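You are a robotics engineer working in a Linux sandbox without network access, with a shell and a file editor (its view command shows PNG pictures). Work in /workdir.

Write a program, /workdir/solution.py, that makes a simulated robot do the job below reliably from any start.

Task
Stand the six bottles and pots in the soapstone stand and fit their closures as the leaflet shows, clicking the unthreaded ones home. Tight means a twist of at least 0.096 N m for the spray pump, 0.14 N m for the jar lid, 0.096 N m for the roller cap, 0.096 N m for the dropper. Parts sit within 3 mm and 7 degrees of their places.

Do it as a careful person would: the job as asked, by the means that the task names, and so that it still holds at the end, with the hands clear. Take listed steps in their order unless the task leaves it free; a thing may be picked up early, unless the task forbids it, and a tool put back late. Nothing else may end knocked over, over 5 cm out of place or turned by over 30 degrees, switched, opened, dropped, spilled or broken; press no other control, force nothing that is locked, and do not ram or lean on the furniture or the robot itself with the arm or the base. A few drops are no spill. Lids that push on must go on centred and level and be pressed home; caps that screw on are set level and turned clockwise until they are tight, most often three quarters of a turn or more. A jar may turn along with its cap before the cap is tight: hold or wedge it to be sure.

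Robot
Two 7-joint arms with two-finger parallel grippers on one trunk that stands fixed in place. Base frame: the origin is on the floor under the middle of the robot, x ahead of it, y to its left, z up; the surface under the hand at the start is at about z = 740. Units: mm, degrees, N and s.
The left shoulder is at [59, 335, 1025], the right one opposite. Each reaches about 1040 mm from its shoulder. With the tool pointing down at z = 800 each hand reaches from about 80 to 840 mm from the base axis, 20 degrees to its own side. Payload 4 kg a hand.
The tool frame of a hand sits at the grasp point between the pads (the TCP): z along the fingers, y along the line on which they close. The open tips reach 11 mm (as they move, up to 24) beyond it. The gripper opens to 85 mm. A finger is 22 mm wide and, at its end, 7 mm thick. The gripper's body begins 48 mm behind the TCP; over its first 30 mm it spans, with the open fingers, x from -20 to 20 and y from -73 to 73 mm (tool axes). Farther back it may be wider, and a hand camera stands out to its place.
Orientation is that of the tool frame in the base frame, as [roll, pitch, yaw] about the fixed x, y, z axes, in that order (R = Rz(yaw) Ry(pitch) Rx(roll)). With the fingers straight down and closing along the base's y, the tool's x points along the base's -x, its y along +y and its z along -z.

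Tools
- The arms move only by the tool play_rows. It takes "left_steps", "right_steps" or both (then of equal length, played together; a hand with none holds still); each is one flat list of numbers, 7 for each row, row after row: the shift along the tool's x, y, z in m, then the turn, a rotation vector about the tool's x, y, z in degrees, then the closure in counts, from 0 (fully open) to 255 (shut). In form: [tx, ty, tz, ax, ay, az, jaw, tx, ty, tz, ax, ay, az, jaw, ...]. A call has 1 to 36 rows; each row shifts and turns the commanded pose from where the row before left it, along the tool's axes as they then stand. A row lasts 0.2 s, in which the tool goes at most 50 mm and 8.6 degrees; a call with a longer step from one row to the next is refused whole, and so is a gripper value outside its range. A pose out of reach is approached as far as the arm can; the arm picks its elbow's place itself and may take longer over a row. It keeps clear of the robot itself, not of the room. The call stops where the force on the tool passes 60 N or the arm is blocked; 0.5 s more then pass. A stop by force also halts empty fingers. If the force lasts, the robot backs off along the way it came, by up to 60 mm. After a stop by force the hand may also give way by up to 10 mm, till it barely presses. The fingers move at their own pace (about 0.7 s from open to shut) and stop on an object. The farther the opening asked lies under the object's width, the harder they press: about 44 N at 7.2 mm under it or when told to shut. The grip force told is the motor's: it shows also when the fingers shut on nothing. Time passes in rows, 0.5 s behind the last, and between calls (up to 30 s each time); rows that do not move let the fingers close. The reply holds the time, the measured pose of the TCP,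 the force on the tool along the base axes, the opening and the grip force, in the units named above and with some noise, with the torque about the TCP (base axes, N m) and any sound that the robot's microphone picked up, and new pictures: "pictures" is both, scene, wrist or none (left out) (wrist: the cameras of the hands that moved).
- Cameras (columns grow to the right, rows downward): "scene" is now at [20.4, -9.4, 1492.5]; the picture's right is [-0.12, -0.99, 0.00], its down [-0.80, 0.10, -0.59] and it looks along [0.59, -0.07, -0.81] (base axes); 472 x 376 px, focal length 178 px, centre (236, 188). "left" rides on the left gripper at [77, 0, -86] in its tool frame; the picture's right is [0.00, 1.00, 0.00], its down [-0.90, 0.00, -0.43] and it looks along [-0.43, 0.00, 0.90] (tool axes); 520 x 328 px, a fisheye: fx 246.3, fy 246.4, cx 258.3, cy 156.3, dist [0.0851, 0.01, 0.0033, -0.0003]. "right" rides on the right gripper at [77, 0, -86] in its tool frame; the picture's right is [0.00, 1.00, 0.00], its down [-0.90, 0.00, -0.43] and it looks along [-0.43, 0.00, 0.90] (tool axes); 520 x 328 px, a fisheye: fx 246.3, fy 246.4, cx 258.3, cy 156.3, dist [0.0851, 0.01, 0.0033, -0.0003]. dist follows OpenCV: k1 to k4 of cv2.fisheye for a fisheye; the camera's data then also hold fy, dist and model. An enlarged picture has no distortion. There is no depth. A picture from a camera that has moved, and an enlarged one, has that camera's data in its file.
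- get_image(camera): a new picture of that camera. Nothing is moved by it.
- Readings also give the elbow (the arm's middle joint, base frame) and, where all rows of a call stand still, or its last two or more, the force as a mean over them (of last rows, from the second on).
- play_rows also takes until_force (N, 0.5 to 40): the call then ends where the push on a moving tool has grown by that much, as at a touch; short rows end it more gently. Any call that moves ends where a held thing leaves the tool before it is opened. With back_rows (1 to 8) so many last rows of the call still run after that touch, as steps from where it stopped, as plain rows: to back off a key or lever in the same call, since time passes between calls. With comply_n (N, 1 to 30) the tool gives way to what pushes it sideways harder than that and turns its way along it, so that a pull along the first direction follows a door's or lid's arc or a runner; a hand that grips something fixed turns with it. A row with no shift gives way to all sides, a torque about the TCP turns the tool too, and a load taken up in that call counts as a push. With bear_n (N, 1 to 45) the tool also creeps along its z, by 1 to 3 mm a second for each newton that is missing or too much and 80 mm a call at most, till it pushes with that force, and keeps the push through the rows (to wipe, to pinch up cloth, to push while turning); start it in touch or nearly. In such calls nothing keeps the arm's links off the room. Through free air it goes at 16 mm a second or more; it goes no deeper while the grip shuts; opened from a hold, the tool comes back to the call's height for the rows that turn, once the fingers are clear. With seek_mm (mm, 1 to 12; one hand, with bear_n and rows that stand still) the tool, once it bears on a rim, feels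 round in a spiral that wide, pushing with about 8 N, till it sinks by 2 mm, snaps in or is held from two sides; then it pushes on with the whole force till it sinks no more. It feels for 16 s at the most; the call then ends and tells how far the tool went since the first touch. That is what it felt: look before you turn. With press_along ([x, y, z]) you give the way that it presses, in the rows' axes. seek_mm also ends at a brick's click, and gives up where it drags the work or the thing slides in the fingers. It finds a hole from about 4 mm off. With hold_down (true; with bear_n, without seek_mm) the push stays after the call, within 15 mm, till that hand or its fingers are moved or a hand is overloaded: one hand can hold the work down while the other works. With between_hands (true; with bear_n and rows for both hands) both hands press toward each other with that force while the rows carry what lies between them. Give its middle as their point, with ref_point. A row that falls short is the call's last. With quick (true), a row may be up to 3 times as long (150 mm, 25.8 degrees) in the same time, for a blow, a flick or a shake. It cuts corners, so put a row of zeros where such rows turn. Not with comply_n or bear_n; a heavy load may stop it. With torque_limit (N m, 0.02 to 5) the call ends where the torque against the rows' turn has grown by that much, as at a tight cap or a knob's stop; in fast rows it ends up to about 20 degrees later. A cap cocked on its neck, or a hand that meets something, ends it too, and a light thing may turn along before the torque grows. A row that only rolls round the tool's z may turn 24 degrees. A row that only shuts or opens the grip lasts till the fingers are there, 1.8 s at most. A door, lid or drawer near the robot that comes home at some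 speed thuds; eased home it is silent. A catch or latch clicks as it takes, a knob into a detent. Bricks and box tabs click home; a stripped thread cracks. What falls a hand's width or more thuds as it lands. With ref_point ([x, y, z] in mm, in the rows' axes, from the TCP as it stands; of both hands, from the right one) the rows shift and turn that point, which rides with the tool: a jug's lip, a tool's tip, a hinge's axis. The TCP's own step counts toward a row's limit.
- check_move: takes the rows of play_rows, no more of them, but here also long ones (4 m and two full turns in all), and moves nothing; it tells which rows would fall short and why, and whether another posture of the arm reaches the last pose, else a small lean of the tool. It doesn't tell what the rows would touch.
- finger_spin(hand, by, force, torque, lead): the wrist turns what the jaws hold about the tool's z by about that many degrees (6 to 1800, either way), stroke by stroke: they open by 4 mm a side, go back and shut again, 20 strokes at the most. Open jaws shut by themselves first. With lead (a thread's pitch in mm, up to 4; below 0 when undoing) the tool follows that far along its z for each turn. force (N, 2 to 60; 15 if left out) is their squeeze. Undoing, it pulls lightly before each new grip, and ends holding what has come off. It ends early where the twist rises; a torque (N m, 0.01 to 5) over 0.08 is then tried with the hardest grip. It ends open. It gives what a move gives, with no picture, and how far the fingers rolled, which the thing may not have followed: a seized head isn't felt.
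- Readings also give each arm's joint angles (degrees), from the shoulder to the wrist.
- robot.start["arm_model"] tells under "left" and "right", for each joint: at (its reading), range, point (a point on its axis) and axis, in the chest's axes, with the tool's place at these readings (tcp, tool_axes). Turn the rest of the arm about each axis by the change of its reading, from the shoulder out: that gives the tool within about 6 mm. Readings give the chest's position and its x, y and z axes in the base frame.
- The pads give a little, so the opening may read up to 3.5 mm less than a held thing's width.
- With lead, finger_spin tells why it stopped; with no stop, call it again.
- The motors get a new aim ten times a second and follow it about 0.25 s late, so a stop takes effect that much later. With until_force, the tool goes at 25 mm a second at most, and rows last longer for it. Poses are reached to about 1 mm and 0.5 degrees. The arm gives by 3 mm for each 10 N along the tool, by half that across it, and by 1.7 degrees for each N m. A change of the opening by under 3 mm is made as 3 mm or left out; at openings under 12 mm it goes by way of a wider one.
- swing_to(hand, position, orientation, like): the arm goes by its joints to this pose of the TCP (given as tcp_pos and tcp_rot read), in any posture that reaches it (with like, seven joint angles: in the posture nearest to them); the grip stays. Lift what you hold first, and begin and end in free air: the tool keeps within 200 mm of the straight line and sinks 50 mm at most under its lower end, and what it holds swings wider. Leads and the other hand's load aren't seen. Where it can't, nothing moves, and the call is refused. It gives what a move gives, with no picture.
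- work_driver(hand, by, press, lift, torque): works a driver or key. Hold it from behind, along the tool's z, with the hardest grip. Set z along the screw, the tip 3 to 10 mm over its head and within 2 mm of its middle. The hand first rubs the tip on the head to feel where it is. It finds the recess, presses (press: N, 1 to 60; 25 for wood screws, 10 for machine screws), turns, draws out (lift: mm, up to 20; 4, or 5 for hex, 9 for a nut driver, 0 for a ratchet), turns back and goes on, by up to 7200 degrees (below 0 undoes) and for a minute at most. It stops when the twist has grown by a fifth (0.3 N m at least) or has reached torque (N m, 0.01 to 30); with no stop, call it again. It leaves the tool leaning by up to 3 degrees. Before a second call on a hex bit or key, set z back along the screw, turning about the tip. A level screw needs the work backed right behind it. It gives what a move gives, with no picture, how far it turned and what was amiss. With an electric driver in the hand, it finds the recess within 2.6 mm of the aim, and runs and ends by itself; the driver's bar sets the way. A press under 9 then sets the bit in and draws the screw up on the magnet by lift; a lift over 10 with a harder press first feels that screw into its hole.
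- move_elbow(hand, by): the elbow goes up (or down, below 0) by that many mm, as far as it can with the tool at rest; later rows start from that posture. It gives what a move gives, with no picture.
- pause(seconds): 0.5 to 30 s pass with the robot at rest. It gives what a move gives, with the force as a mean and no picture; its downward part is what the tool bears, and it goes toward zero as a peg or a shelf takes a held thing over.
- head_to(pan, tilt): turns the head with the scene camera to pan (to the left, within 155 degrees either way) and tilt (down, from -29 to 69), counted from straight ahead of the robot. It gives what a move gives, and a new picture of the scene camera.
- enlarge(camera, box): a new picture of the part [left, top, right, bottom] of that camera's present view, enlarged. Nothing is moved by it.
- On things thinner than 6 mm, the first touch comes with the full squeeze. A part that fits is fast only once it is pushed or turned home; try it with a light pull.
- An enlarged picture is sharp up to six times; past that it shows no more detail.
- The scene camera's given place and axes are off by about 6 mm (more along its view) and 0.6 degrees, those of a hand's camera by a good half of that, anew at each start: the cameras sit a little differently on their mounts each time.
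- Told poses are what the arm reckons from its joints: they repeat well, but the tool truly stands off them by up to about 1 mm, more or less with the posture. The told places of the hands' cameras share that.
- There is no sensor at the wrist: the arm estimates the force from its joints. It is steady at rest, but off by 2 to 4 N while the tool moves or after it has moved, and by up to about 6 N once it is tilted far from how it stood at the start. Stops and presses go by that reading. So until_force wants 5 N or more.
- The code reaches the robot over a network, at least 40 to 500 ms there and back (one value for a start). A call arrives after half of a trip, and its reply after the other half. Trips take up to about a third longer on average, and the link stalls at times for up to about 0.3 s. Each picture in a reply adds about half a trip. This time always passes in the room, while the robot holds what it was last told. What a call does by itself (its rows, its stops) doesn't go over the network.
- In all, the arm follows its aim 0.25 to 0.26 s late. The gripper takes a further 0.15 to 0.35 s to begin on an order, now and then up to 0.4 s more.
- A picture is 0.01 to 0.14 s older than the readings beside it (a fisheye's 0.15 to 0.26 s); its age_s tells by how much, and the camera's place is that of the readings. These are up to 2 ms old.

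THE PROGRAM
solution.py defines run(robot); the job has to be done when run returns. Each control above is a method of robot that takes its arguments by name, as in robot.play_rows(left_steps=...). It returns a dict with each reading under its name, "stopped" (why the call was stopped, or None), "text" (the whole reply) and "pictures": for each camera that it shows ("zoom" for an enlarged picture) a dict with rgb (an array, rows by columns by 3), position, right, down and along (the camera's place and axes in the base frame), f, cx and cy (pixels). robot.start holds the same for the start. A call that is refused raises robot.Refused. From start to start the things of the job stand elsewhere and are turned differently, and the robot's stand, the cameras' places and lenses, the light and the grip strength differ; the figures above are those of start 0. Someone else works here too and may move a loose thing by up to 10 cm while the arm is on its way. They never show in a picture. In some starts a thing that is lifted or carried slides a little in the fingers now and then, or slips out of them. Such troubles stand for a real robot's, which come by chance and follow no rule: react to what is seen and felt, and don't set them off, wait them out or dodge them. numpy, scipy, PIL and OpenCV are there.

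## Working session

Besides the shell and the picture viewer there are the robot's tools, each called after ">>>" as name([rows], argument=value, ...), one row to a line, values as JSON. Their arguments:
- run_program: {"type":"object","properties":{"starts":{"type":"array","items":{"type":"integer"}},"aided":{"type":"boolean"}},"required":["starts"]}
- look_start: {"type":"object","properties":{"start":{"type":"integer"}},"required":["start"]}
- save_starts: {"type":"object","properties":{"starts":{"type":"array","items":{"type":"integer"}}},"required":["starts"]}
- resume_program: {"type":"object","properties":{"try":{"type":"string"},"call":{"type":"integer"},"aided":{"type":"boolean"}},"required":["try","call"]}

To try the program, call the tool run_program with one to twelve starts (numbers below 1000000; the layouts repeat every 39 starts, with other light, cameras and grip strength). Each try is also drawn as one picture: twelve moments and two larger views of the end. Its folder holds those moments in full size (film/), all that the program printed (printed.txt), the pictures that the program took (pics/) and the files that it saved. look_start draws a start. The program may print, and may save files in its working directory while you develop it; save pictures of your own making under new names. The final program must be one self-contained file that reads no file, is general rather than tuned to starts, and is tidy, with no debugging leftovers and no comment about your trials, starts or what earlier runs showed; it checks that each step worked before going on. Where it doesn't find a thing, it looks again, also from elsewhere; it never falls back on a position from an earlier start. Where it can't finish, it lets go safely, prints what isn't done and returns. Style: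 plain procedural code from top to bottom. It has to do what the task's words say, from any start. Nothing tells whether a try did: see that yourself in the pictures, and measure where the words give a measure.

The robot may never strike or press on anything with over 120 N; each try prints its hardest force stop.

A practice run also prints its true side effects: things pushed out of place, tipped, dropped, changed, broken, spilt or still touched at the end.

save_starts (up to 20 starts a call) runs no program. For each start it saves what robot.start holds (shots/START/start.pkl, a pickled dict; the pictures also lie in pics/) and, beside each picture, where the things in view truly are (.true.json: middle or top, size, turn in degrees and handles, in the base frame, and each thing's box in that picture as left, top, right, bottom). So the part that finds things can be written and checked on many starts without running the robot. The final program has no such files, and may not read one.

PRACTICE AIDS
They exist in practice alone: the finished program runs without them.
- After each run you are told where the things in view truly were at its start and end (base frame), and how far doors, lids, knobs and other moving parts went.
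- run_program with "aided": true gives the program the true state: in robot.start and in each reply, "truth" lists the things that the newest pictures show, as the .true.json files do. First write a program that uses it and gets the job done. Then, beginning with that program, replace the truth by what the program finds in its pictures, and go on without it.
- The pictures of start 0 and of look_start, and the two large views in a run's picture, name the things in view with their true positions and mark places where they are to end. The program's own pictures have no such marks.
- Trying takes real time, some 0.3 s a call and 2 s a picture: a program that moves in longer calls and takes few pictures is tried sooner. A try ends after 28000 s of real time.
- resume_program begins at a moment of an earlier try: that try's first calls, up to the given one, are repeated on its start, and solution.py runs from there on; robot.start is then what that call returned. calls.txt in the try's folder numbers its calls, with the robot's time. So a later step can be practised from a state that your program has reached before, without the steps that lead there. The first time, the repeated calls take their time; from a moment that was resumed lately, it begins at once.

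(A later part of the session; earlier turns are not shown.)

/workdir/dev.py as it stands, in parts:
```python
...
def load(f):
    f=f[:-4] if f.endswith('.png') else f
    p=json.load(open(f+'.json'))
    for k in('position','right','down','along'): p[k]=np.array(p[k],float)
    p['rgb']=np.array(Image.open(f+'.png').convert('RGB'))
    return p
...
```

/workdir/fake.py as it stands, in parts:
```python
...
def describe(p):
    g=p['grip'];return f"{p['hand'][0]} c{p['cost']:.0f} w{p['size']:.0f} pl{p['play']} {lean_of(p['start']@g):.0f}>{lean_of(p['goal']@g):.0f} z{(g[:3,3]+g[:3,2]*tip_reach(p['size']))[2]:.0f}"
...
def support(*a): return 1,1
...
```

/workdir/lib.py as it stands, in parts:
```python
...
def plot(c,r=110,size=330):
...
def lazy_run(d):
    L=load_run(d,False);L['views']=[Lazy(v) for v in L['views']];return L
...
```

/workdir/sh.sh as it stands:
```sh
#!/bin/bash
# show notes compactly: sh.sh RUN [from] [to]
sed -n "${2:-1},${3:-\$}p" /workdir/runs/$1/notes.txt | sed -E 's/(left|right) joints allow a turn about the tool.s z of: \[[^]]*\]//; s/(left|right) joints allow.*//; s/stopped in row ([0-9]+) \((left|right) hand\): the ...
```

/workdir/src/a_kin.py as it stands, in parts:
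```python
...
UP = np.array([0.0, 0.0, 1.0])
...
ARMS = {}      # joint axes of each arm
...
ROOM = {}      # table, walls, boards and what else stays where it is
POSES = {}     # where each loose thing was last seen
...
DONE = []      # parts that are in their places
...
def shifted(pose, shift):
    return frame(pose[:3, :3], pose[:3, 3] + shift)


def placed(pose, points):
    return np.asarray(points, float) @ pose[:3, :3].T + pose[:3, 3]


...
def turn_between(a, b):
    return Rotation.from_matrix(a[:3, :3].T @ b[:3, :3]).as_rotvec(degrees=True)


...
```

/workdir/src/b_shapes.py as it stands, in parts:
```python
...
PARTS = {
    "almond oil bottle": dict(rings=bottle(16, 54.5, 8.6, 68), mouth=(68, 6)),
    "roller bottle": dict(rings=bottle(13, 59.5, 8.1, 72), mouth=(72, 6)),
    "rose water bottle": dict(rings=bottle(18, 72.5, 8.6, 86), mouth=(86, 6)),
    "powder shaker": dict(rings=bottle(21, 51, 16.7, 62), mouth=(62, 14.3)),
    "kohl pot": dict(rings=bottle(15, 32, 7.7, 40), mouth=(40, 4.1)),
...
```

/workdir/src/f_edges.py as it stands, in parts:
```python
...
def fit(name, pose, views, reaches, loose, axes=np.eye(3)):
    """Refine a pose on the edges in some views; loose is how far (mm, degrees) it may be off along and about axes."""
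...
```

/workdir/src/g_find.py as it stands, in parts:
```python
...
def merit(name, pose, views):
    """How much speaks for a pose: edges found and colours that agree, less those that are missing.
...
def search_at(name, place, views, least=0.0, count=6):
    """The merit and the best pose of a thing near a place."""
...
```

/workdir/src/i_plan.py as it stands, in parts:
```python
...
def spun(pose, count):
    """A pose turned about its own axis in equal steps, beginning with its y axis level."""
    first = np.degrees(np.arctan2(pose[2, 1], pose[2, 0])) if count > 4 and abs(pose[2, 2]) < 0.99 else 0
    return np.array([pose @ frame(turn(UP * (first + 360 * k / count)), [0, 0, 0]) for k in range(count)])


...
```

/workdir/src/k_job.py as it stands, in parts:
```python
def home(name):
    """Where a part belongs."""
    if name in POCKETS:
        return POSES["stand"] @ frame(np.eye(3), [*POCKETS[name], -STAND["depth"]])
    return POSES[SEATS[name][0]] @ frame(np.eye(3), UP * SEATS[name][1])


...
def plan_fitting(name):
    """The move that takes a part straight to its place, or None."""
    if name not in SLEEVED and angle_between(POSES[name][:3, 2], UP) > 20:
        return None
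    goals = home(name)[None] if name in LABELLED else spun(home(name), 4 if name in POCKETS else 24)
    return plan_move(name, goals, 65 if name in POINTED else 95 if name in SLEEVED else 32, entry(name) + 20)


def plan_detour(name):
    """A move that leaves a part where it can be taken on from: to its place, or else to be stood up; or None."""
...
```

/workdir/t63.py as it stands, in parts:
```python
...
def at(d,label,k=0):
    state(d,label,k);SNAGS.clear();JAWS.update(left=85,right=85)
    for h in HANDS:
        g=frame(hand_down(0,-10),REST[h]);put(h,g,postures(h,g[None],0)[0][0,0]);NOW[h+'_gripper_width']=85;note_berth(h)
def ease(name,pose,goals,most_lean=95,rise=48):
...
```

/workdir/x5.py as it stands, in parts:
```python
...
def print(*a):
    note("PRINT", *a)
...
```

View /workdir/pics/a.png

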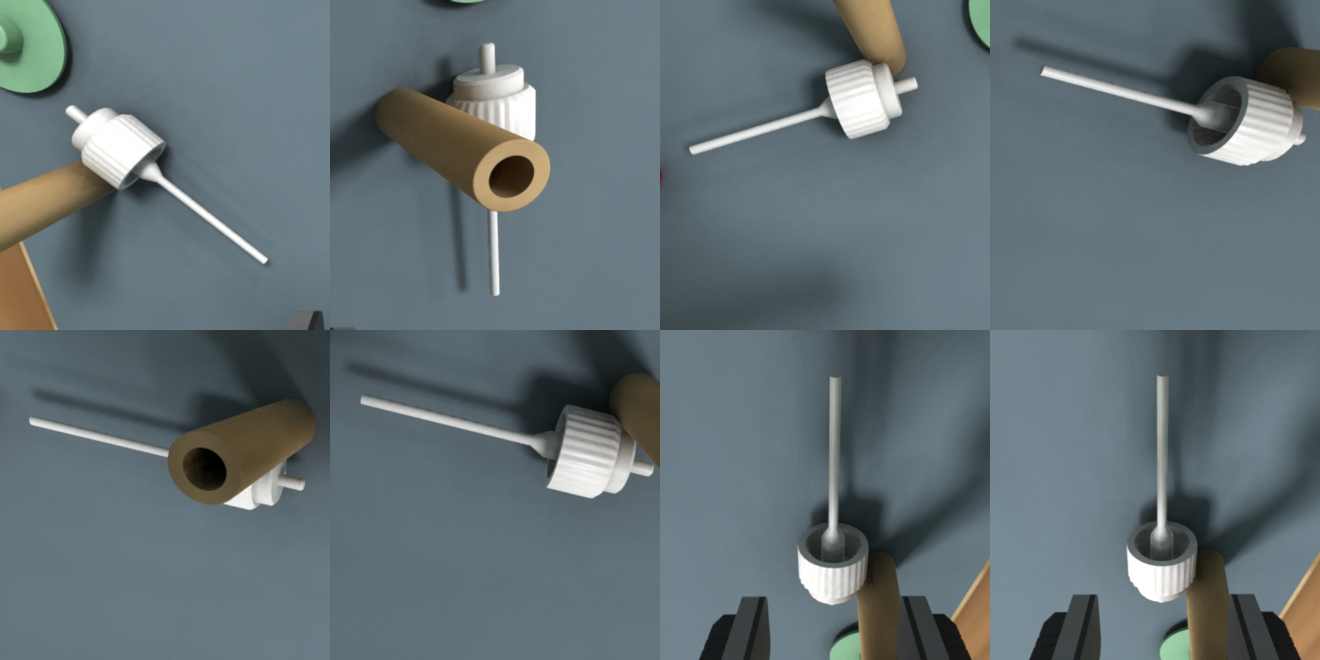

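```bash
cd /workdir && awk '$1>=533 && $1<=540' runs/026_start63/trace.txt | cut -c1-190; cat > t93.py <<'E'
exec(open('lib.py').read())
L=lazy_run('026_start63');V=L['views']
for a,b in ((148,152),(152,156),(160,164)):
    W=V[a:b];POSES.clear();POSES.update(W[0]['poses']);p=POSES.pop('long sleeve')
    s,q=search_at('long sleeve',placed(p,PARTS['long sleeve']['middle']),W,count=8);print(a,s,q[:3,3],p[:3,3])
    best=max(((merit('long sleeve',q,W),q) for q in [fit('long sleeve',shifted(p,[x,y,0]),W,(6,4,2,1.2),(5,5,.3,.5,.5,.5)) for x in range(-20,21,10) for y in range(-20,31,10)]),key=lambda t:t[0]);print(best[0],best[1][:3,3])
print(ROOM['boards'])
for k in (0,1):
  for a,b in ((8,60),(235,259)):
    W=[v for v in V[a:b] if v['hand']]
    q=fit('board',ROOM['boards'][k],W,(30,20,12,6,3,1.5),(30,30,.1,.03,.03,3));print(k,a,q[:3,3],turn_between(ROOM['boards'][k],q),support('board',q,W))
print([(i,v['n'],v['tag'][:8]) for i,v in enumerate(V) if 200<i<262][::6])
E
python3 t93.py; grep -n "board" -i src/b_shapes.py | head; ls runs/026_start63; grep -il board runs/026_start63/*.txt; python3 -c "
import json,glob
f=glob.glob('/workdir/shots/24/pics/*scene*.true.json')[0];print([t['name'] for t in (lambda j:j if isinstance(j,list) else j['things'])(json.load(open(f)))])"
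```

```text
534 1026.2 play l  [609.3 235.4 859. ] F[-1.1  0.1  0.5] w0.0/0 g25.2 J[16. 43. 11. 79. -9. 59. 27.]  
535 1029.4 swin l  [669.4 259.4 820.7] F[-0.6  1.6  1.4] w0.0/0 g24.1 J[  8.  43.  -0.  92.   6.  26. -12.]  
536 1033.3 play l {'until_force': 7} [683.9 260.  780.1] F[0.  0.  0.4] w0.0/0 g24.6 J[  8.  48.   1.  90.   6.  22. -13.]  
537 1037.3 play l {'until_force': 8} [684.2 306.6 780.3] F[-1.1 -1.1  1. ] w0.0/0 g24.3 J[ 2. 48. -2. 91.  6. 22. -8.]  
538 1038.3 play l  [684.3 303.7 780.8] F[-1.5 -0.2  0.1] w0.0/0 g25.1 J[ 2. 48. -1. 91.  6. 22. -9.]  
539 1039.8 play l  [667.5 303.7 823.4] F[ 0.2  0.4 -0.4] w0.0/0 g24.6 J[ 2. 42. -2. 93.  6. 25. -9.]  
540 1041.3 play l  [593.9 288.7 860. ] F[ 0.7  0.9 -0.7] w0.0/0 g24.7 J[  4.  31.  -1. 107.   6.  22. -11.]  
148 0.6243626189418423 [714.07 308.23 750.37] [713.68 308.5  750.06]
0.5646725661362184 [713.75 308.35 750.2 ]
152 0.5431072143217164 [720.62 325.86 749.81] [713.68 308.5  750.06]
0.4538686397845621 [720.84 325.9  750.05]
160 0.6622178271345851 [721.1  325.14 750.1 ] [713.68 308.5  750.06]
0.6048663936663152 [720.78 325.23 750.09]
{0: array([[   1.  ,   -0.  ,    0.  ,  612.97],
       [   0.  ,    1.  ,   -0.  , -312.13],
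       [  -0.  ,    0.  ,    1.  ,  749.99],
       [   0.  ,    0.  ,    0.  ,    1.  ]]), 1: array([[  1.  ,  -0.  ,  -0.  , 613.68],
       [  0.  ,   1.  ,  -0.  , 287.83],
       [  0.  ,   0.  ,   1.  , 749.99],
       [  0.  ,   0.  ,   0.  ,   1.  ]])}
0 8 [ 618.38 -309.3   750.03] [0.   0.   0.15] (np.float64(0.4074117860041249), np.float64(4.7))
0 235 [ 613.08 -312.32  749.91] [-0.    0.   -0.04] (np.float64(0.6166935302100686), np.float64(4.449999999999999))
1 8 [610.38 283.38 749.94] [-0.01  0.    0.08] (np.float64(0.3361411679180144), np.float64(7.825000000000001))
1 235 [621.52 296.75 749.99] [0.  0.  2.3] (np.float64(0.8646722573755091), np.float64(0.6583333333333333))
[(201, 741, 'roller c'), (207, 768, 'roller c'), (213, 784, 'roller c'), (219, 796, 'roller c'), (225, 808, 'roller c'), (231, 820, 'roller c'), (237, 833, 'roller c'), (243, 845, 'roller c'), (249, 857, 'roller c'), (255, 869, 'roller c'), (261, 884, 'roller c')]
76:BOARD = {"half": (150, 140), "high": 10, "rim": 4}
calls.txt
checks.pkl
film
film.png
log.pkl
notes.txt
pics
printed.txt
setbacks.txt
solution.py
trace.txt
['soapstone stand', 'rose water bottle', 'roller bottle', 'almond oil bottle', 'cream jar', 'kohl pot', 'powder shaker', 'inner disc', 'spray pump', 'spray nozzle', 'spray cap', 'jar lid', 'roller ball insert', 'roller cap', 'dropper', 'sifter']
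```

```bash
cd /workdir && cat > t93.py <<'E'
exec(open('t63.py').read())
L=lazy_run('026_start63');V=L['views'];n='kohl stick'
P=[V[k]['poses'][n] for k in (349,356,360,367,374,381,388,395,402) if n in V[k]['poses']]
at('026_start63','begin kohl stick',0)
print(home(n)[:3,3],{k:v[:3,3].round() for k,v in POSES.items() if k not in DONE})
for p in P[:4]:
    POSES[n]=p;f=plan_fitting(n);print(p[:3,3].round(1),p[:3,2],f and describe(f))
    ease(n,p,spun(home(n),24))
    d=plan_detour(n)
    if d:
        print(' detour',describe(d),d['rest'][:3,3],d['rest'][:3,2]);POSES[n]=shifted(d['rest'],-.7*UP);print('  then',describe(plan_fitting(n)));ease(n,POSES[n],spun(home(n),24))
E
python3 t93.py 2>&1 | cut -c1-260;  W=170 ./sh.sh 026_start63 | awk '$1>=1565' | grep -E "plan|inspect|hunt|SETB|seated" | head -12
```

```text
[577.04  28.42 760.23] {'stand': array([574.,  -1., 761.]), 'middle sleeve': array([ 714., -382.,  748.]), 'short sleeve': array([ 714., -297.,  746.]), 'spray pump': array([681., 400., 764.]), 'long sleeve': array([714., 309., 750.]), 'shaker cap': array([ 41
[ 681.6 -302.6  757. ] [ 0.14  0.99 -0.06] None
room pick [-105, 105] put [-75, -60, -50, -40, -30, -20, -10, 0, 10, 20, 30, 40, 50, 60]
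left pick [] put [-75, -60, -50, -40, -30, -20, -10, 0, 10, 20, 30, 40, 50, 60]
right pick [-105, 105] put [-60, -50, -40, -30, -20, -10, 0, 10, 20, 30, 40, 50, 60]
 detour r c8 w14 pl13 12>15 z37 [ 606.33 -349.56  757.19] [-0. -1.  0.]
  then r c14 w14 pl13 50>40 z31
room pick [-150, -132, -118, -105, -90, -75, -60, -50, -40, 30, 40, 50, 60, 75, 90, 105, 118, 132] put [-75, -60, -50, -40, -30, -20, -10, 0, 10, 20, 30, 40, 50, 60]
left pick [-150] put [-75, -60, -50, -40, -30, -20, -10, 0, 10, 20, 30, 40, 50, 60]
right pick [-150, -132, -118, -105, -90, -75, -60, -50, -40, 40, 50, 60, 75, 90, 105, 118, 132] put [-60, -50, -40, -30, -20, -10, 0, 10, 20, 30, 40, 50, 60]
[ 590.4 -330.8  756.5] [ 0.02  1.   -0.05] None
room pick [] put [-75, -60, -50, -40, -30, -20, -10, 0, 10, 20, 30, 40, 50, 60]
left pick [] put [-75, -60, -50, -40, -30, -20, -10, 0, 10, 20, 30, 40, 50, 60]
right pick [] put [-60, -50, -40, -30, -20, -10, 0, 10, 20, 30, 40, 50, 60]
[ 585.6 -331.   757.3] [ 0.03  1.   -0.06] None
room pick [-132, -118, -105, -40, 30, 40, 105, 118, 132] put [-75, -60, -50, -40, -30, -20, -10, 0, 10, 20, 30, 40, 50, 60]
left pick [-40, 40] put [-75, -60, -50, -40, -30, -20, -10, 0, 10, 20, 30, 40, 50, 60]
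right pick [-132, -118, -105, -40, 40, 105, 118, 132] put [-60, -50, -40, -30, -20, -10, 0, 10, 20, 30, 40, 50, 60]
 detour r c6 w14 pl13 12>15 z39 [ 591.33 -289.56  757.19] [-0. -1.  0.]
  then r c12 w14 pl13 50>40 z31
room pick [-150, -132, -118, -105, -90, -75, -60, -50, -40, 30, 40, 50, 60, 75, 90, 105, 118, 132] put [-75, -60, -50, -40, -30, -20, -10, 0, 10, 20, 30, 40, 50, 60]
left pick [-150, -132, 132] put [-75, -60, -50, -40, -30, -20, -10, 0, 10, 20, 30, 40, 50, 60]
right pick [-150, -132, -118, -105, -90, -75, -60, -50, -40, 40, 50, 60, 75, 90, 105, 118, 132] put [-60, -50, -40, -30, -20, -10, 0, 10, 20, 30, 40, 50, 60]
[ 592.2 -289.7  757.1] [-0.03 -1.   -0.06] None
room pick [-105, 30, 105] put [-75, -60, -50, -40, -30, -20, -10, 0, 10, 20, 30, 40, 50, 60]
left pick [] put [-75, -60, -50, -40, -30, -20, -10, 0, 10, 20, 30, 40, 50, 60]
right pick [-105, 105] put [-60, -50, -40, -30, -20, -10, 0, 10, 20, 30, 40, 50, 60]
 detour r c6 w14 pl13 12>15 z37 [ 591.33 -259.56  757.19] [-0. -1.  0.]
  then r c11 w14 pl13 60>30 z31
room pick [-150, -132, -118, -105, -90, -75, -60, -50, -40, 30, 40, 50, 60, 75, 90, 105, 118, 132] put [-75, -60, -50, -40, -30, -20, -10, 0, 10, 20, 30, 40, 50, 60]
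left pick [-150, -132, -118, 118, 132] put [-75, -60, -50, -40, -30, -20, -10, 0, 10, 20, 30, 40, 50, 60]
right pick [-150, -132, -118, -105, -90, -75, -60, -50, -40, 30, 40, 50, 60, 75, 90, 105, 118, 132] put [-60, -50, -40, -30, -20, -10, 0, 10, 20, 30, 40, 50, 60]
1565 3091s v404 SETBACK kohl stick the right hand did not get there: stopped (right hand): the held thing left the tool; the commanded pose is now the measured one
1591 3132s v412 hunt kohl stick <[565.1 -366.2 756. ] t90.0> ()
1603 3152s v416 inspect kohl stick 0.59 <[564.6 -366.1 756.5] t91.8> (0.59 0.59)
1603 3152s v416 plan kohl stick l c12.6 w14 pl13 pick62 put30 tipz27 None
1647 3239s v423 seated kohl stick 0.50 (0.72 2.04 0.58) 
1660 3262s v427 inspect sifter 0.59 <[487. -461.6 743.1] t22.1> (0.59 0.20)
1660 3262s v427 plan sifter r c3.9 w34 pl13 pick12 put10 tipz6
1691 3316s v434 inspect sifter 0.68 <[501.9 -400. 748.6] t0.0> (0.68 0.68)
1691 3316s v434 plan sifter r c5.6 w34 pl13 pick10 put10 tipz6 None
1727 3373s v440 seated sifter 0.70 (0.16 0.18 0.38) 
1739 3390s v444 inspect shaker cap 0.58 <[418.8 -252.9 738.5] t0.1> (0.58 0.58)
1739 3390s v444 plan shaker cap r c1.9 w42 pl13 pick10 put10 tipz6 None
```

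```bash
cd /workdir && awk '/^def (floors|rested|refined|merit|search_at|search|search_sleeve|views_of|supported|settled)\(/{p=1} /^def /{if($0!~/^def (floors|rested|refined|merit|search_at|search|search_sleeve|views_of|supported|settled)\(/)p=0} p' src/g_find.py src/g_look.py src/f_edges.py; grep -n "^def " src/g_find.py src/g_look.py src/f_edges.py | cut -d: -f3- | tr '\n' ' '
```

```text
def floors(place, radius):
    """The heights of what a thing near a place may rest on."""
    levels = []
    for pose, half in [(pose, BOARD["half"]) for pose in ROOM["boards"].values()] + [(POSES["stand"], STAND["half"])]:
        beyond = (np.abs(placed(inverse(pose), [*place[:2], 0])[:2]) - half).max()
        if beyond <= -radius:
            return [pose[2, 3]]
        if beyond < radius:
            levels += [pose[2, 3], (pose[2, 3] + ROOM["top"]) / 2]
    return levels + [ROOM["top"]]


def rested(name, pose):
    """The nearest pose in which a thing lies flat on the table, a board or the stand; None if far from any."""
    shape = PARTS[name]
    heading = np.degrees(np.arctan2(pose[1, 2], pose[0, 2]))
    tilt = min(shape["rests"], key=lambda rest: abs(rest - angle_between(pose[:3, 2], UP)), default=90)
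    rotation = turn(unit(np.cross(UP, pose[:3, 2] + [1e-9, 0, 0])) * (tilt - angle_between(pose[:3, 2], UP))) @ pose[:3, :3]
    if shape["square"] and tilt % 180:
        choices = [turn(UP * heading) @ turn([0, tilt, 0]) @ turn(UP * spin) for spin in range(0, 360, 90)]
        rotation = max(choices, key=lambda choice: choice[:, 0] @ pose[:3, 0])
    centre = placed(pose, shape["middle"])
    flat = frame(rotation, centre - rotation @ shape["middle"])
    drop = placed(flat, shape["skin"])[:, 2].min() - floors(centre, 0)[0]
    return shifted(flat, -UP * drop) if abs(drop) < 6 and np.linalg.norm(turn_between(pose, flat)) < 28 else None


def merit(name, pose, views):
    """How much speaks for a pose: edges found and colours that agree, less those that are missing.

    The sides of a standing mirror look like the ground, so it is judged by its top."""
    total = length = 0.0
    for view in views:
        match = match_edges(name, pose, view, 1.2)
        near = np.exp(-(match["offsets"] / np.hypot(1.0, 0.7 * match["scale"])) ** 2)
        found = near * np.clip((match["strength"] - 3) / 8, 0, 1) - 0.4
        if name in MIRRORING and pose[2, 2] > 0.9:
            weights = match["weights"] * np.where(match["points"][:, 2] > PARTS[name]["height"] - 0.5, 2.5, 0.2)
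            total, length = total + weights @ found, length + weights.sum()
            continue
        within, without = (likeness(name, hues(view, match["pixels"] + match["normals"] * match["scale"] * step))
                           for step in (-1.5, 2.0))
        total += match["weights"] @ (found + 0.4 * match["outer"] * (within - without - 0.3))
        length += match["weights"] @ match["outer"]
    return total / (length + 40)


def refined(name, pose, views, reaches=(4, 3, 2, 1.5, 1.2)):
    """The merit and pose that a rough pose leads to; lying flat is favoured over leaning."""
    pose = fit(name, pose, views, reaches, (8, 8, 4) + ((0.2,) * 3 if name in SLEEVES else (12,) * 3))
    score, flat = merit(name, pose, views), rested(name, pose)
    if flat is not None:
        flat = fit(name, flat, views, (2.5, 1.5, 1.2), (8, 8, 0.5, 0.3, 0.3, 12))
        score, pose = max((score, pose), (merit(name, flat, views) + 0.06, flat), key=lambda pair: pair[0])
    return score, pose


def views_of(place, views, count):
    """Some of the views that show a place, from directions as unlike as can be."""
    place = np.array([*place[:2], ROOM["top"] + 25])
    views = [view for view in views if inside(view, project(view, place), 4)]
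    rays = [unit(view["pose"][:3, 3] - place) for view in views]
    worth = [ray[2] ** 2 * (1 if inside(view, project(view, ball(place, 35))).all() else 0.4)
             for ray, view in zip(rays, views)]
    chosen = []
    while len(chosen) < min(count, len(views)):
        chosen.append(max(range(len(views)), key=lambda k: worth[k] * min(
            [40] + [angle_between(rays[k], rays[other]) for other in chosen])))
    return [views[k] for k in dict.fromkeys(chosen)]


def search_at(name, place, views, least=0.0, count=6):
    """The merit and the best pose of a thing near a place."""
    views = views_of(place, views, 5)
    best = (-1.0, None)
    for score, pose in guesses(name, place, views[:4], count) if views else ():
        if score > least:
            best = max(best, refined(name, pose, views), key=lambda pair: pair[0])
            least = max(least, 0.8 * score)
    return best


def search_sleeve(name, views):
    """The merit and the best pose of a thing standing in its sleeve."""
    sleeve = SLEEVED[name]
    views = views_of(POSES[sleeve][:3, 3], views, 5)
    shoulder = next(ring[0] for ring in PARTS[name]["rings"] if ring[1] > SLEEVES[sleeve][2] + 1)
    pose = fit(name, shifted(POSES[sleeve], UP * (SLEEVES[sleeve][0] - shoulder)), views, (3, 2, 1.2), (2, 2, 3, 2, 2, 2))
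    return merit(name, pose, views), pose


def search(names, views):
    """Look for things in views and note those found, the plainest first; returns the places left in doubt."""
    for enough, tries in ((0.42, 3), (0.3, 6), (0.18, 10)):
        found = []
        for name, places in colour_spots([name for name in names if name not in POSES], views).items():
            least = 0.45
            if SLEEVED.get(name) in POSES:
                found.append((*search_sleeve(name, views), name, True))
            if name in MIRRORING and tries > 3:
                found.append((*search_standing(name, views), name, False))
            for place in places[:tries]:
                found.append((*search_at(name, place, views, least), name, False))
                least = max(least, found[-1][0] + 0.15)
        found.sort(key=lambda entry: -entry[0] * PARTS[entry[2]]["radius"] ** 0.3)
        for score, pose, name, sleeved in found:
            if score > enough and name not in POSES and (sleeved or overlap(name, pose) < 3.5):
                POSES[name] = pose
    return [(name, pose) for score, pose, name, _ in found if name not in POSES and score > 0 and overlap(name, pose) < 6]


def hues(view, pixels): def likeness(name, hue): def templates(name): def attitudes(name): def evidence(name, view, centre, radius): def covered(view, name, pixels, grow=0.0): def floors(place, radius): def guesses(name, place, views, count): def rested(name, pose): def merit(name, pose, views): def refined(name, pose, views, reaches=(4, 3, 2, 1.5, 1.2)): def views_of(place, views, count): def search_at(name, place, views, least=0.0, count=6): def search_sleeve(name, views): def table_grid(step, height): def is_over(points, pose, half): def search_standing(name, views): def colour_votes(names, views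, grid): def colour_spots(names, views): def find_towel(views): def overlap(name, pose): def search(names, views): def corners(pose, half): def stand_views(hand): def calibrate(hand, views): def level(pose): def survey(hand, yaw=0): def measure_room(views): def look_round(pan): def begin(robot): def square_edges(middle, half_x, half_y, count, sign): def flat_outline(name): def outline(name, eye): def screens(view, name): def edge_search(view, pixels, normals, reach, polarity): def match_edges(name, pose, view, reach): def fit(name, pose, views, reaches, loose, axes=np.eye(3)): def support(name, pose, views): 
```

```bash
cd /workdir && W=150 ./sh.sh 026_start77 | grep -E "rose|missing|review|stand " | grep -v PRINT | head -50; awk '$1>=440 && $1<=455' runs/026_start77/trace.txt | cut -c1-160 | head -5
```

```text
151 196s v66 missing ()
250 394s v90 inspect rose water bottle 0.29 <[835.9 172.4 763.4] t90.7> (0.29 0.29)
250 394s v90 plan rose water bottle None
250 394s v90 plan rose water bottle nudge l [-13. 40. 0.] lean 35
257 438s v90 nudged rose water bottle True [-12.98 39.94 0. ] [-13.1 40.18 8. ]
271 452s v94 inspect rose water bottle -0.18 <[877.4 162.1 768.7] t89.2> (-0.49 -0.18)
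286 471s v99 hunt rose water bottle <[835.9 171.7 763.7] t90.6> ()
298 489s v103 inspect rose water bottle 0.41 <[836.2 171.6 763.2] t90.5> (0.41 0.41)
298 489s v103 plan rose water bottle None
298 489s v103 plan rose water bottle nudge l [-25. 34. 0.] lean 35
304 533s v103 nudged rose water bottle True [-24.69 33.98 0. ] [-24.62 33.11 8.85]
318 549s v107 inspect rose water bottle -0.13 <[886.8 167.1 820.9] t149.9> (-0.41 -0.13)
333 568s v112 hunt rose water bottle <[835.5 171.1 763.2] t90.2> ()
345 586s v116 inspect rose water bottle 0.37 <[836. 171.5 763.3] t90.5> (0.37 0.37)
345 586s v116 plan rose water bottle None
345 586s v116 plan rose water bottle nudge l [-25. 34. 0.] lean 35
355 641s v116 nudged rose water bottle True [-24.69 33.98 0. ] [-23.87 35.09 7.98]
368 656s v120 inspect rose water bottle -0.10 <[840.1 165.7 749.3] t56.5> (-0.45 -0.10)
383 671s v125 hunt rose water bottle <[837.5 171.5 762.6] t90.0> ()
395 687s v129 inspect rose water bottle 0.18 <[837.3 171.8 762.6] t89.9> (0.18 0.17)
491 774s v175 hunt rose water bottle 35 <[835.3 171.6 764.2] t90.9> ()
577 865s v217 hunt rose water bottle -35 <[836.1 171.5 762.2] t90.1> ()
675 977s v265 hunt rose water bottle 0 <[835.6 171.4 763.8] t89.9> ()
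675 977s v265 SETBACK rose water bottle the rose water bottle is nowhere to be seen
684 1002s v268 stand 0.81 <[632.6 -62.4 762.9] t0.0> <[631.7 -62.2 763.2] t0.0>
701 1027s v273 hunt rose water bottle <[835.9 171.6 763.2] t90.2> ()
713 1043s v277 inspect rose water bottle 0.41 <[836. 171.6 763. ] t90.4> (0.41 0.41)
713 1043s v277 plan rose water bottle None
713 1043s v277 plan rose water bottle nudge l [-13. 40. 0.] lean 35
720 1086s v277 nudged rose water bottle True [-12.98 39.94 0. ] [-12.16 39.21 8.47]
733 1099s v281 inspect rose water bottle -0.17 <[850.4 145.7 758. ] t90.0> (-0.48 -0.17)
748 1119s v286 hunt rose water bottle None (<[831.6 170.3 760.3] t89.0>)
760 1134s v290 inspect rose water bottle 0.43 <[831.9 169.6 761.4] t89.3> (0.43 0.41)
760 1134s v290 plan rose water bottle None
760 1134s v290 plan rose water bottle nudge l [13. 40. 0.] lean 35
765 1177s v290 nudged rose water bottle False [12.98 39.94 0. ] [14.13 41.63 1.01]
778 1190s v294 inspect rose water bottle 0.42 <[852.3 199. 761.2] t90.1> (-0.27 0.42)
778 1190s v294 plan rose water bottle None
778 1190s v294 plan rose water bottle nudge l [22. 0. 0.] lean 20
783 1230s v294 nudged rose water bottle False [22. 0. 0.] [23.2 0.9 0.18]
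796 1240s v298 inspect rose water bottle 0.45 <[869. 196.4 761.5] t89.9> (-0.30 0.45)
796 1240s v298 plan rose water bottle None
796 1240s v298 plan rose water bottle nudge l [-25. 34. 0.] lean 35
802 1283s v298 nudged rose water bottle True [-24.69 33.98 0. ] [-24.76 34.86 7.87]
815 1296s v302 inspect rose water bottle -0.03 <[865.5 203.9 762.5] t89.8> (-0.40 -0.03)
831 1316s v307 hunt rose water bottle <[868.8 196. 761.9] t90.0> ()
843 1330s v311 inspect rose water bottle 0.42 <[869. 196.3 761.7] t89.7> (0.42 0.36)
843 1330s v311 plan rose water bottle None
843 1330s v311 plan rose water bottle nudge l [0. 22. 0.] lean 35
851 1377s v311 nudged rose water bottle True [0. 22. 0.] [-0.62 21.7 7.81]
441 733.5 play l  [ 250.9  323.7 1119.1] F[-1.   0.   1.1] w0.0/0 g34.6 J[  1. -10.  -0. 102.  -0.  97.  -1.]  
442 736.6 swin r  [ 417.4 -349.9 1023.4] F[-0.7  0.3 -0.2] w41.6/41 g0.0 J[  0.   6.   1. 104.   3.  66.  18.]  
443 738.9 swin r  [385.8 -93.9 980.6] F[-0.5 -1.5  0. ] w41.6/41 g0.2 J[ 34.   8.  -2. 113.   1.  45.  -2.]  
447 742.1 play r  [ 487.7 -117.9  979.3] F[-1.4 -1.9  1.5] w41.6/41 g0.1 J[ 22.  12.  -2. 112.  -9.  32.  19.]  
448 743.6 play r  [ 489.1 -121.4  979.4] F[-1.1 -0.1 -0.8] w41.6/41 g0.1 J[ 21.  12.  -2. 112.  -9.  32.  20.]  
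```

```bash
cd /workdir && cat > t93.py <<'E'
exec(open('t63.py').read())
L=lazy_run('026_start77');V=L['views']
ims=[cv2.resize(V[k]['rgb'],(330,330)) for k in (86,87,88,89,94,95,96)]
at('026_start77','begin rose water bottle',0);POSES['rose water bottle']=V[90]['poses'].get('rose water bottle',POSES['rose water bottle'])
print(POSES['rose water bottle'],ROOM['leaflet'][:3,3],ROOM['low'],ROOM['high'],ROOM['boards'][1][:3,3],ARMS['left']['point'][1])
ims.append(plot([850,170],160))
Image.fromarray(np.vstack([np.hstack(ims[:4]),np.hstack(ims[4:])])).save('pics/a.png')
E
python3 t93.py; awk '$1>=251 && $1<=258' runs/026_start77/trace.txt | cut -c1-200; grep -n -A12 "^GRIPS" src/b_shapes.py; grep -n "LEAFLET =" src/*.py
```

```text
[[  0.22   0.2    0.95 825.47]
 [  0.74   0.6   -0.3  204.37]
 [ -0.63   0.78  -0.01 763.39]
 [  0.     0.     0.     1.  ]] [835.96 -63.83 740.02] [ 226.86 -772.69] [1010.86  519.31] [ 663.4  -362.63  749.9 ] [  57.7  334.9 1024.7]
251 424.9 play l  [801.  217.2 860. ] F[-1.3 -0.9  1.7] w0.0/0 g34.5 J[ 10.  56.   1.  54.   3.  51. -12.]  
252 428.3 swin l  [808.3 161.1 852.5] F[-2.8  0.2  1.4] w0.0/0 g35.0 J[ 21.  56.   1.  64.  35.  37. -63.]  
253 431.2 play l {'until_force': 7} [832.7 169.4 814. ] F[-1.7 -0.2  1.1] w0.0/0 g35.0 J[ 20.  61.   2.  59.  35.  36. -62.]  
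254 432.8 play l {'until_force': 5} [832.4 169.  809.2] F[-2.8  0.5  3.5] w0.0/0 g34.8 J[ 20.  62.   2.  59.  35.  35. -63.]  
255 433.9 play l  [832.6 169.6 810.2] F[-2.1  0.4  1.2] w0.0/0 g34.9 J[ 20.  62.   2.  59.  35.  35. -63.]  
256 436.7 play l {'bear_n': 5} [819.8 209.5 794.8] F[-1.3 -0.1  0.3] w0.0/0 g34.4 J[ 18.  60.   4.  67.  36.  28. -64.]  
257 438.5 play l  [819.4 209.5 823.3] F[-0.7  0.  -0.4] w0.0/0 g34.8 J[ 18.  57.   3.  66.  35.  31. -62.]  
258 439.9 play l  [794.1 200.7 860.1] F[-1.  -0.4 -0.2] w0.0/0 g34.6 J[ 20.  52.   3.  71.  35.  32. -62.]  
63:GRIPS = {"almond oil bottle": [(2, 50), (56, 68)], "roller bottle": [(2, 55), (61, 72)],
64-         "rose water bottle": [(2, 68), (74, 86)], "powder shaker": [(2, 46), (53, 62)],
65-         "kohl pot": [(2, 27), (33, 40)], "cream jar": [(2, 19), (25, 34)], "spray pump": [(62, 77)],
66-         "spray nozzle": [(0, 12.5)], "spray cap": [(0, 24)], "roller ball insert": [(7, 16.5)],
67-         "roller cap": [(0, 28)], "dropper": [(46, 62)], "inner disc": [(6.3, 13), (1, 5)], "jar lid": [(0, 22)],
68-         "kohl stick": [(28, 41)], "sifter": [(6, 13)], "shaker cap": [(0, 20)]}
69-# In the leaflet's order: what each closure goes on, its height on that when home, and its twist in N m if threaded.
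70-SEATS = {"spray pump": ("rose water bottle", 11, 0.096), "spray nozzle": ("spray pump", 87, 0),
71-         "spray cap": ("spray pump", 79, 0), "roller ball insert": ("roller bottle", 65, 0),
72-         "roller cap": ("roller bottle", 61, 0.096), "dropper": ("almond oil bottle", 9, 0.096),
73-         "inner disc": ("cream jar", 30, 0), "jar lid": ("cream jar", 25, 0.14), "kohl stick": ("kohl pot", 12, 0),
74-         "sifter": ("powder shaker", 56, 0), "shaker cap": ("powder shaker", 53, 0)}
75-STAND = {"half": (125, 70), "high": 23, "depth": 13}
src/b_shapes.py:78:LEAFLET = {"half": 210, "high": 310, "lean": 12}
```

View /workdir/pics/a.png

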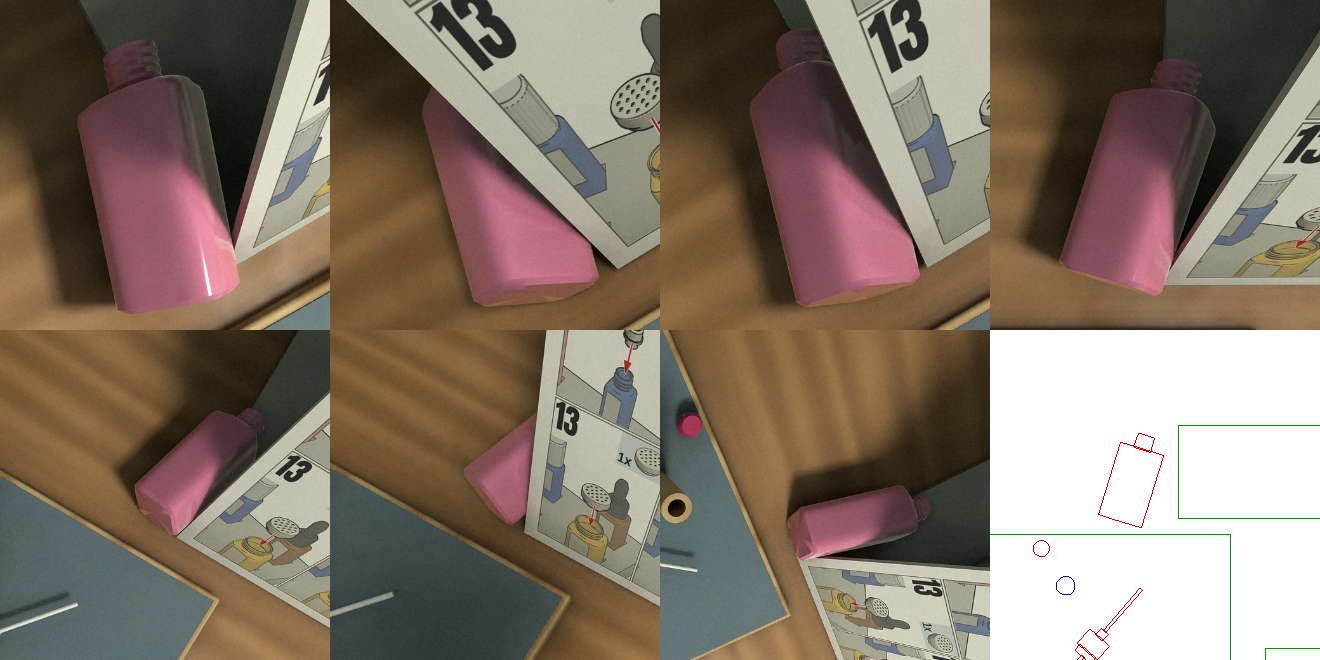

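```bash
cd /workdir && sed -n 1,62p src/b_shapes.py; sed -n 76,150p src/b_shapes.py; grep -h "nudged" runs/02[1456]*/notes.txt | cut -d' ' -f4- | sed -E 's/ +/ /g' | awk '{print}' | grep -c True;  grep "nudged.*True" runs/026*/notes.txt | grep -v start77
```

```text
def bottle(half, shoulder, neck, height):
    """Outline of a square bottle as rings (height, half width, corner radius)."""
    corner = 0.48 * half
    return [(0, half - 2, corner - 1), (2, half, corner), (shoulder - 4.5, half, corner),
            (shoulder - 1.3, half - 1.4, corner), (shoulder, neck, neck), (height, neck, neck)]


def lathed(*profile):
    """Outline of a round thing from (height, radius) pairs."""
    return [(z, r, r) for z, r in profile]


PARTS = {
    "almond oil bottle": dict(rings=bottle(16, 54.5, 8.6, 68), mouth=(68, 6)),
    "roller bottle": dict(rings=bottle(13, 59.5, 8.1, 72), mouth=(72, 6)),
    "rose water bottle": dict(rings=bottle(18, 72.5, 8.6, 86), mouth=(86, 6)),
    "powder shaker": dict(rings=bottle(21, 51, 16.7, 62), mouth=(62, 14.3)),
    "kohl pot": dict(rings=bottle(15, 32, 7.7, 40), mouth=(40, 4.1)),
    "cream jar": dict(rings=bottle(24, 23.7, 21.2, 34), mouth=(34, 18)),
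    "spray pump": dict(rings=lathed((0, 1.5), (54, 1.5), (59, 4.3), (62, 4.3), (62, 13), (77.3, 13), (79.5, 11),
                                    (79.5, 10), (85, 10), (86, 9), (86, 2), (94, 2))),
    "spray nozzle": dict(rings=lathed((0, 7.5), (12.5, 7.5), (14, 6.2)), mouth=(0, 3)),
    "spray cap": dict(rings=lathed((0, 13), (24, 13), (26, 11.3)), mouth=(0, 11)),
    "roller ball insert": dict(rings=lathed((0, 4.3), (1.5, 5.7), (7, 5.7), (7, 8.5), (9.5, 8.5), (9.5, 7.25),
                                            (16.5, 7.25), (18.3, 5.5), (18.3, 4.2), (20, 3), (21, 0.8))),
    "roller cap": dict(rings=lathed((0, 11.8), (28.3, 11.8), (30, 10.3)), mouth=(0, 10)),
    "dropper": dict(rings=lathed((0, 1.5), (10, 3.2), (46, 3.2), (46, 12.4), (62, 12.4), (64, 10.5), (64, 8),
                                 (66, 8), (68, 6.3), (82, 7), (88.5, 5), (90, 3))),
    "inner disc": dict(rings=lathed((0, 17), (3, 18), (3, 20.5), (5, 20.5), (5, 5.8), (13, 5.8), (14, 5))),
    "jar lid": dict(rings=lathed((0, 25), (22, 25), (24, 23.3)), mouth=(0, 22.5)),
    "kohl stick": dict(rings=lathed((0, 1.1), (2, 1.5), (20, 1.5), (24, 3.6), (28, 3.6), (28, 7.2), (41, 7.2),
                                    (44.5, 4), (49.5, 5), (55, 0.3))),
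    "sifter": dict(rings=lathed((0, 13), (1.5, 14), (6, 14), (6, 17), (13, 17), (14, 16.2))),
    "shaker cap": dict(rings=lathed((0, 21), (20, 21), (22, 19.4)), mouth=(0, 18)),
}
SLEEVES = {"long sleeve": (78, 8.8, 4.7), "middle sleeve": (62, 8.6, 4), "short sleeve": (32, 8, 4),
           "ring": (10, 10.2, 6.2)}
PARTS.update({name: dict(rings=lathed((0, radius), (high, radius)), mouth=(high, bore))
              for name, (high, radius, bore) in SLEEVES.items()})

# A colour is a stretch between two tints, taken against the stand's, and a tolerance.
WHITE = (0.01, 0.07, 0.06, -0.02, 0.05)
GOLD = (0.08, -0.62, 0.3, -1.0, 0.1)
WOOD = (0.12, -0.2, 0.22, -0.36, 0.06)
COLOURS = {"almond oil bottle": (0.45, -0.3, 0.6, -0.9, 0.08), "roller bottle": (-0.12, 0.45, -0.45, 0.85, 0.15),
           "rose water bottle": (0.4, 0.18, 0.62, 0.28, 0.08), "powder shaker": (0.17, -0.7, 0.4, -1.8, 0.12),
           "kohl pot": (0, 0.1, 0.04, 0.03, 0.12), "cream jar": (0.02, 0.05, 0.07, -0.15, 0.05), "spray pump": WHITE,
           "spray nozzle": (0.85, 0.36, 1.35, 0.65, 0.13), "spray cap": (0.17, 0.13, 0.25, 0.09, 0.05),
           "roller ball insert": WHITE, "roller cap": (-0.08, 0.1, 0.08, -0.02, 0.06), "dropper": (0, 0.1, 0.04, 0.03, 0.12),
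           "inner disc": (-0.22, -0.15, -0.36, -0.27, 0.06), "jar lid": GOLD, "kohl stick": GOLD, "sifter": WHITE,
           "shaker cap": (0.42, -0.3, 0.75, -0.9, 0.09), "label": (0.03, -0.08, 0.14, -0.22, 0.07),
           "towel": (0.15, 0.2, 0.8, 0.3, 0.085), **dict.fromkeys(SLEEVES, WOOD)}
LABELLED = ("almond oil bottle", "roller bottle", "rose water bottle", "powder shaker", "kohl pot")
DARK = ("kohl pot", "dropper")
POINTED = ("kohl stick", "roller ball insert")
MIRRORING = ("roller cap",)
SLEEVED = {"spray pump": "long sleeve", "dropper": "middle sleeve", "kohl stick": "short sleeve", "roller ball insert": "ring"}
POCKETS = {"almond oil bottle": (82, 38), "roller bottle": (0, 38), "rose water bottle": (-82, 38),
           "powder shaker": (82, -30), "kohl pot": (0, -30), "cream jar": (-82, -30)}
# Stretches along its axis by which each part may be gripped.
BOARD = {"half": (150, 140), "high": 10, "rim": 4}
TOWEL = {"high": 62, "rounds": [f"towel {number}" for number in range(14)]}
LEAFLET = {"half": 210, "high": 310, "lean": 12}


def prism(pose, half_x, half_y, low, high, corner=0.0):
    """A rounded box along a pose's z, as one row: axes, centre, half sizes, corner radius."""
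    centre = placed(pose, [0, 0, (low + high) / 2])
    return np.r_[pose[:3, :3].ravel(), centre, half_x, half_y, (high - low) / 2, corner]


def prism_distance(points, prisms):
    """Signed distances of points (..., n, 3) from prisms (..., 16)."""
    axes = prisms[..., :9].reshape(prisms.shape[:-1] + (3, 3))
    local = np.abs((points - prisms[..., None, 9:12]) @ axes) - prisms[..., None, 12:15]
    corner = prisms[..., None, 15]
    x, y, z = local[..., 0] + corner, local[..., 1] + corner, local[..., 2]
    side = np.hypot(np.maximum(x, 0), np.maximum(y, 0)) + np.minimum(np.maximum(x, y), 0) - corner
    return np.hypot(np.maximum(side, 0), np.maximum(z, 0)) + np.minimum(np.maximum(side, z), 0)


def blocked(points, directions, prisms, margin=0.0):
    """Which rays from points along directions run into one of the prisms."""
    if len(prisms) == 0:
        return np.zeros(len(points), bool)
    axes, half = prisms[:, :9].reshape(-1, 3, 3), prisms[:, None, 12:15] + margin
    start, way = (points - prisms[:, None, 9:12]) @ axes, directions @ axes + 1e-9
    ends = (-half - start) / way, (half - start) / way
    near, far = np.minimum(*ends).max(axis=2), np.maximum(*ends).min(axis=2)
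    radius = (np.linalg.norm(prisms[:, 12:14] - prisms[:, 15:], axis=1) + prisms[:, 15] + margin)[:, None]
    start, way = start[..., :2], way[..., :2]
    speed = (way * way).sum(axis=2) + 1e-12
    middle = -(start * way).sum(axis=2) / speed
    spread = middle ** 2 - ((start * start).sum(axis=2) - radius ** 2) / speed
    chord = np.sqrt(np.maximum(spread, 0))
    near, far = np.maximum(np.maximum(near, middle - chord), 0), np.minimum(np.minimum(far, middle + chord), 1)
    return ((spread > 0) & (far > near)).any(axis=0)


def part_prisms(name, pose):
    if name == "stand":
        return [prism(pose, *STAND["half"], -STAND["high"], 0)]
    stack = []
    rings = PARTS[name]["rings"]
    for below, above in zip(rings[:-1], rings[1:]):
        _, half, corner = max(below, above, key=lambda ring: ring[1])
        if above[0] - below[0] < 0.1:
            continue
        if stack and abs(stack[-1][2] - half) < 1.7:
            stack[-1][1:] = [above[0], *max(stack[-1][2:], [half, corner])]
        else:
            stack.append([below[0], above[0], half, corner])
    return [prism(pose, half, half, low, high, corner) for low, high, half, corner in stack]


def ring_points(rings):
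    """Points round each ring, the outward directions there and the length that each point stands for."""
    rings = np.array(rings, float)
    flat, corner = (rings[:, 1] - rings[:, 2])[:, None, None], rings[:, 2, None, None]
    square = flat.max() > 0
    bends = np.radians(np.linspace(0, 90, 6) if square else np.arange(0, 90, 7.5))
    outward, offsets = np.c_[np.cos(bends), np.sin(bends)], np.ones((len(bends), 2))
    if square:
        outward = np.r_[outward, np.tile([0, 1], (6, 1))]
        offsets = np.r_[offsets, np.c_[np.linspace(1, -1, 8)[1:-1], np.ones(6)]]
    quarters = [turn([0, 0, 90 * k])[:2, :2].T for k in range(4)]
    outward, offsets = (np.concatenate([rows @ quarter for quarter in quarters]) for rows in (outward, offsets))
    level = np.broadcast_to(rings[:, 0, None, None], (len(rings), len(outward), 1))
    points = np.concatenate([flat * offsets + corner * outward, level], axis=2)
    lengths = np.linalg.norm(np.roll(points, 1, axis=1) - np.roll(points, -1, axis=1), axis=2) / 2
    return points, np.c_[outward, np.zeros(len(outward))], lengths


def prepare_shape(shape):
    """Add to a shape the surface points and normals that drawing and fitting it need."""
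14
runs/026_start43/notes.txt:484 819s v165 nudged rose water bottle True [-33.98  24.69   0.  ] [-33.59  24.87   8.71]
runs/026_start43/notes.txt:505 884s v169 nudged rose water bottle True [-33.98  24.69   0.  ] [-34.22  24.33   8.07]
```

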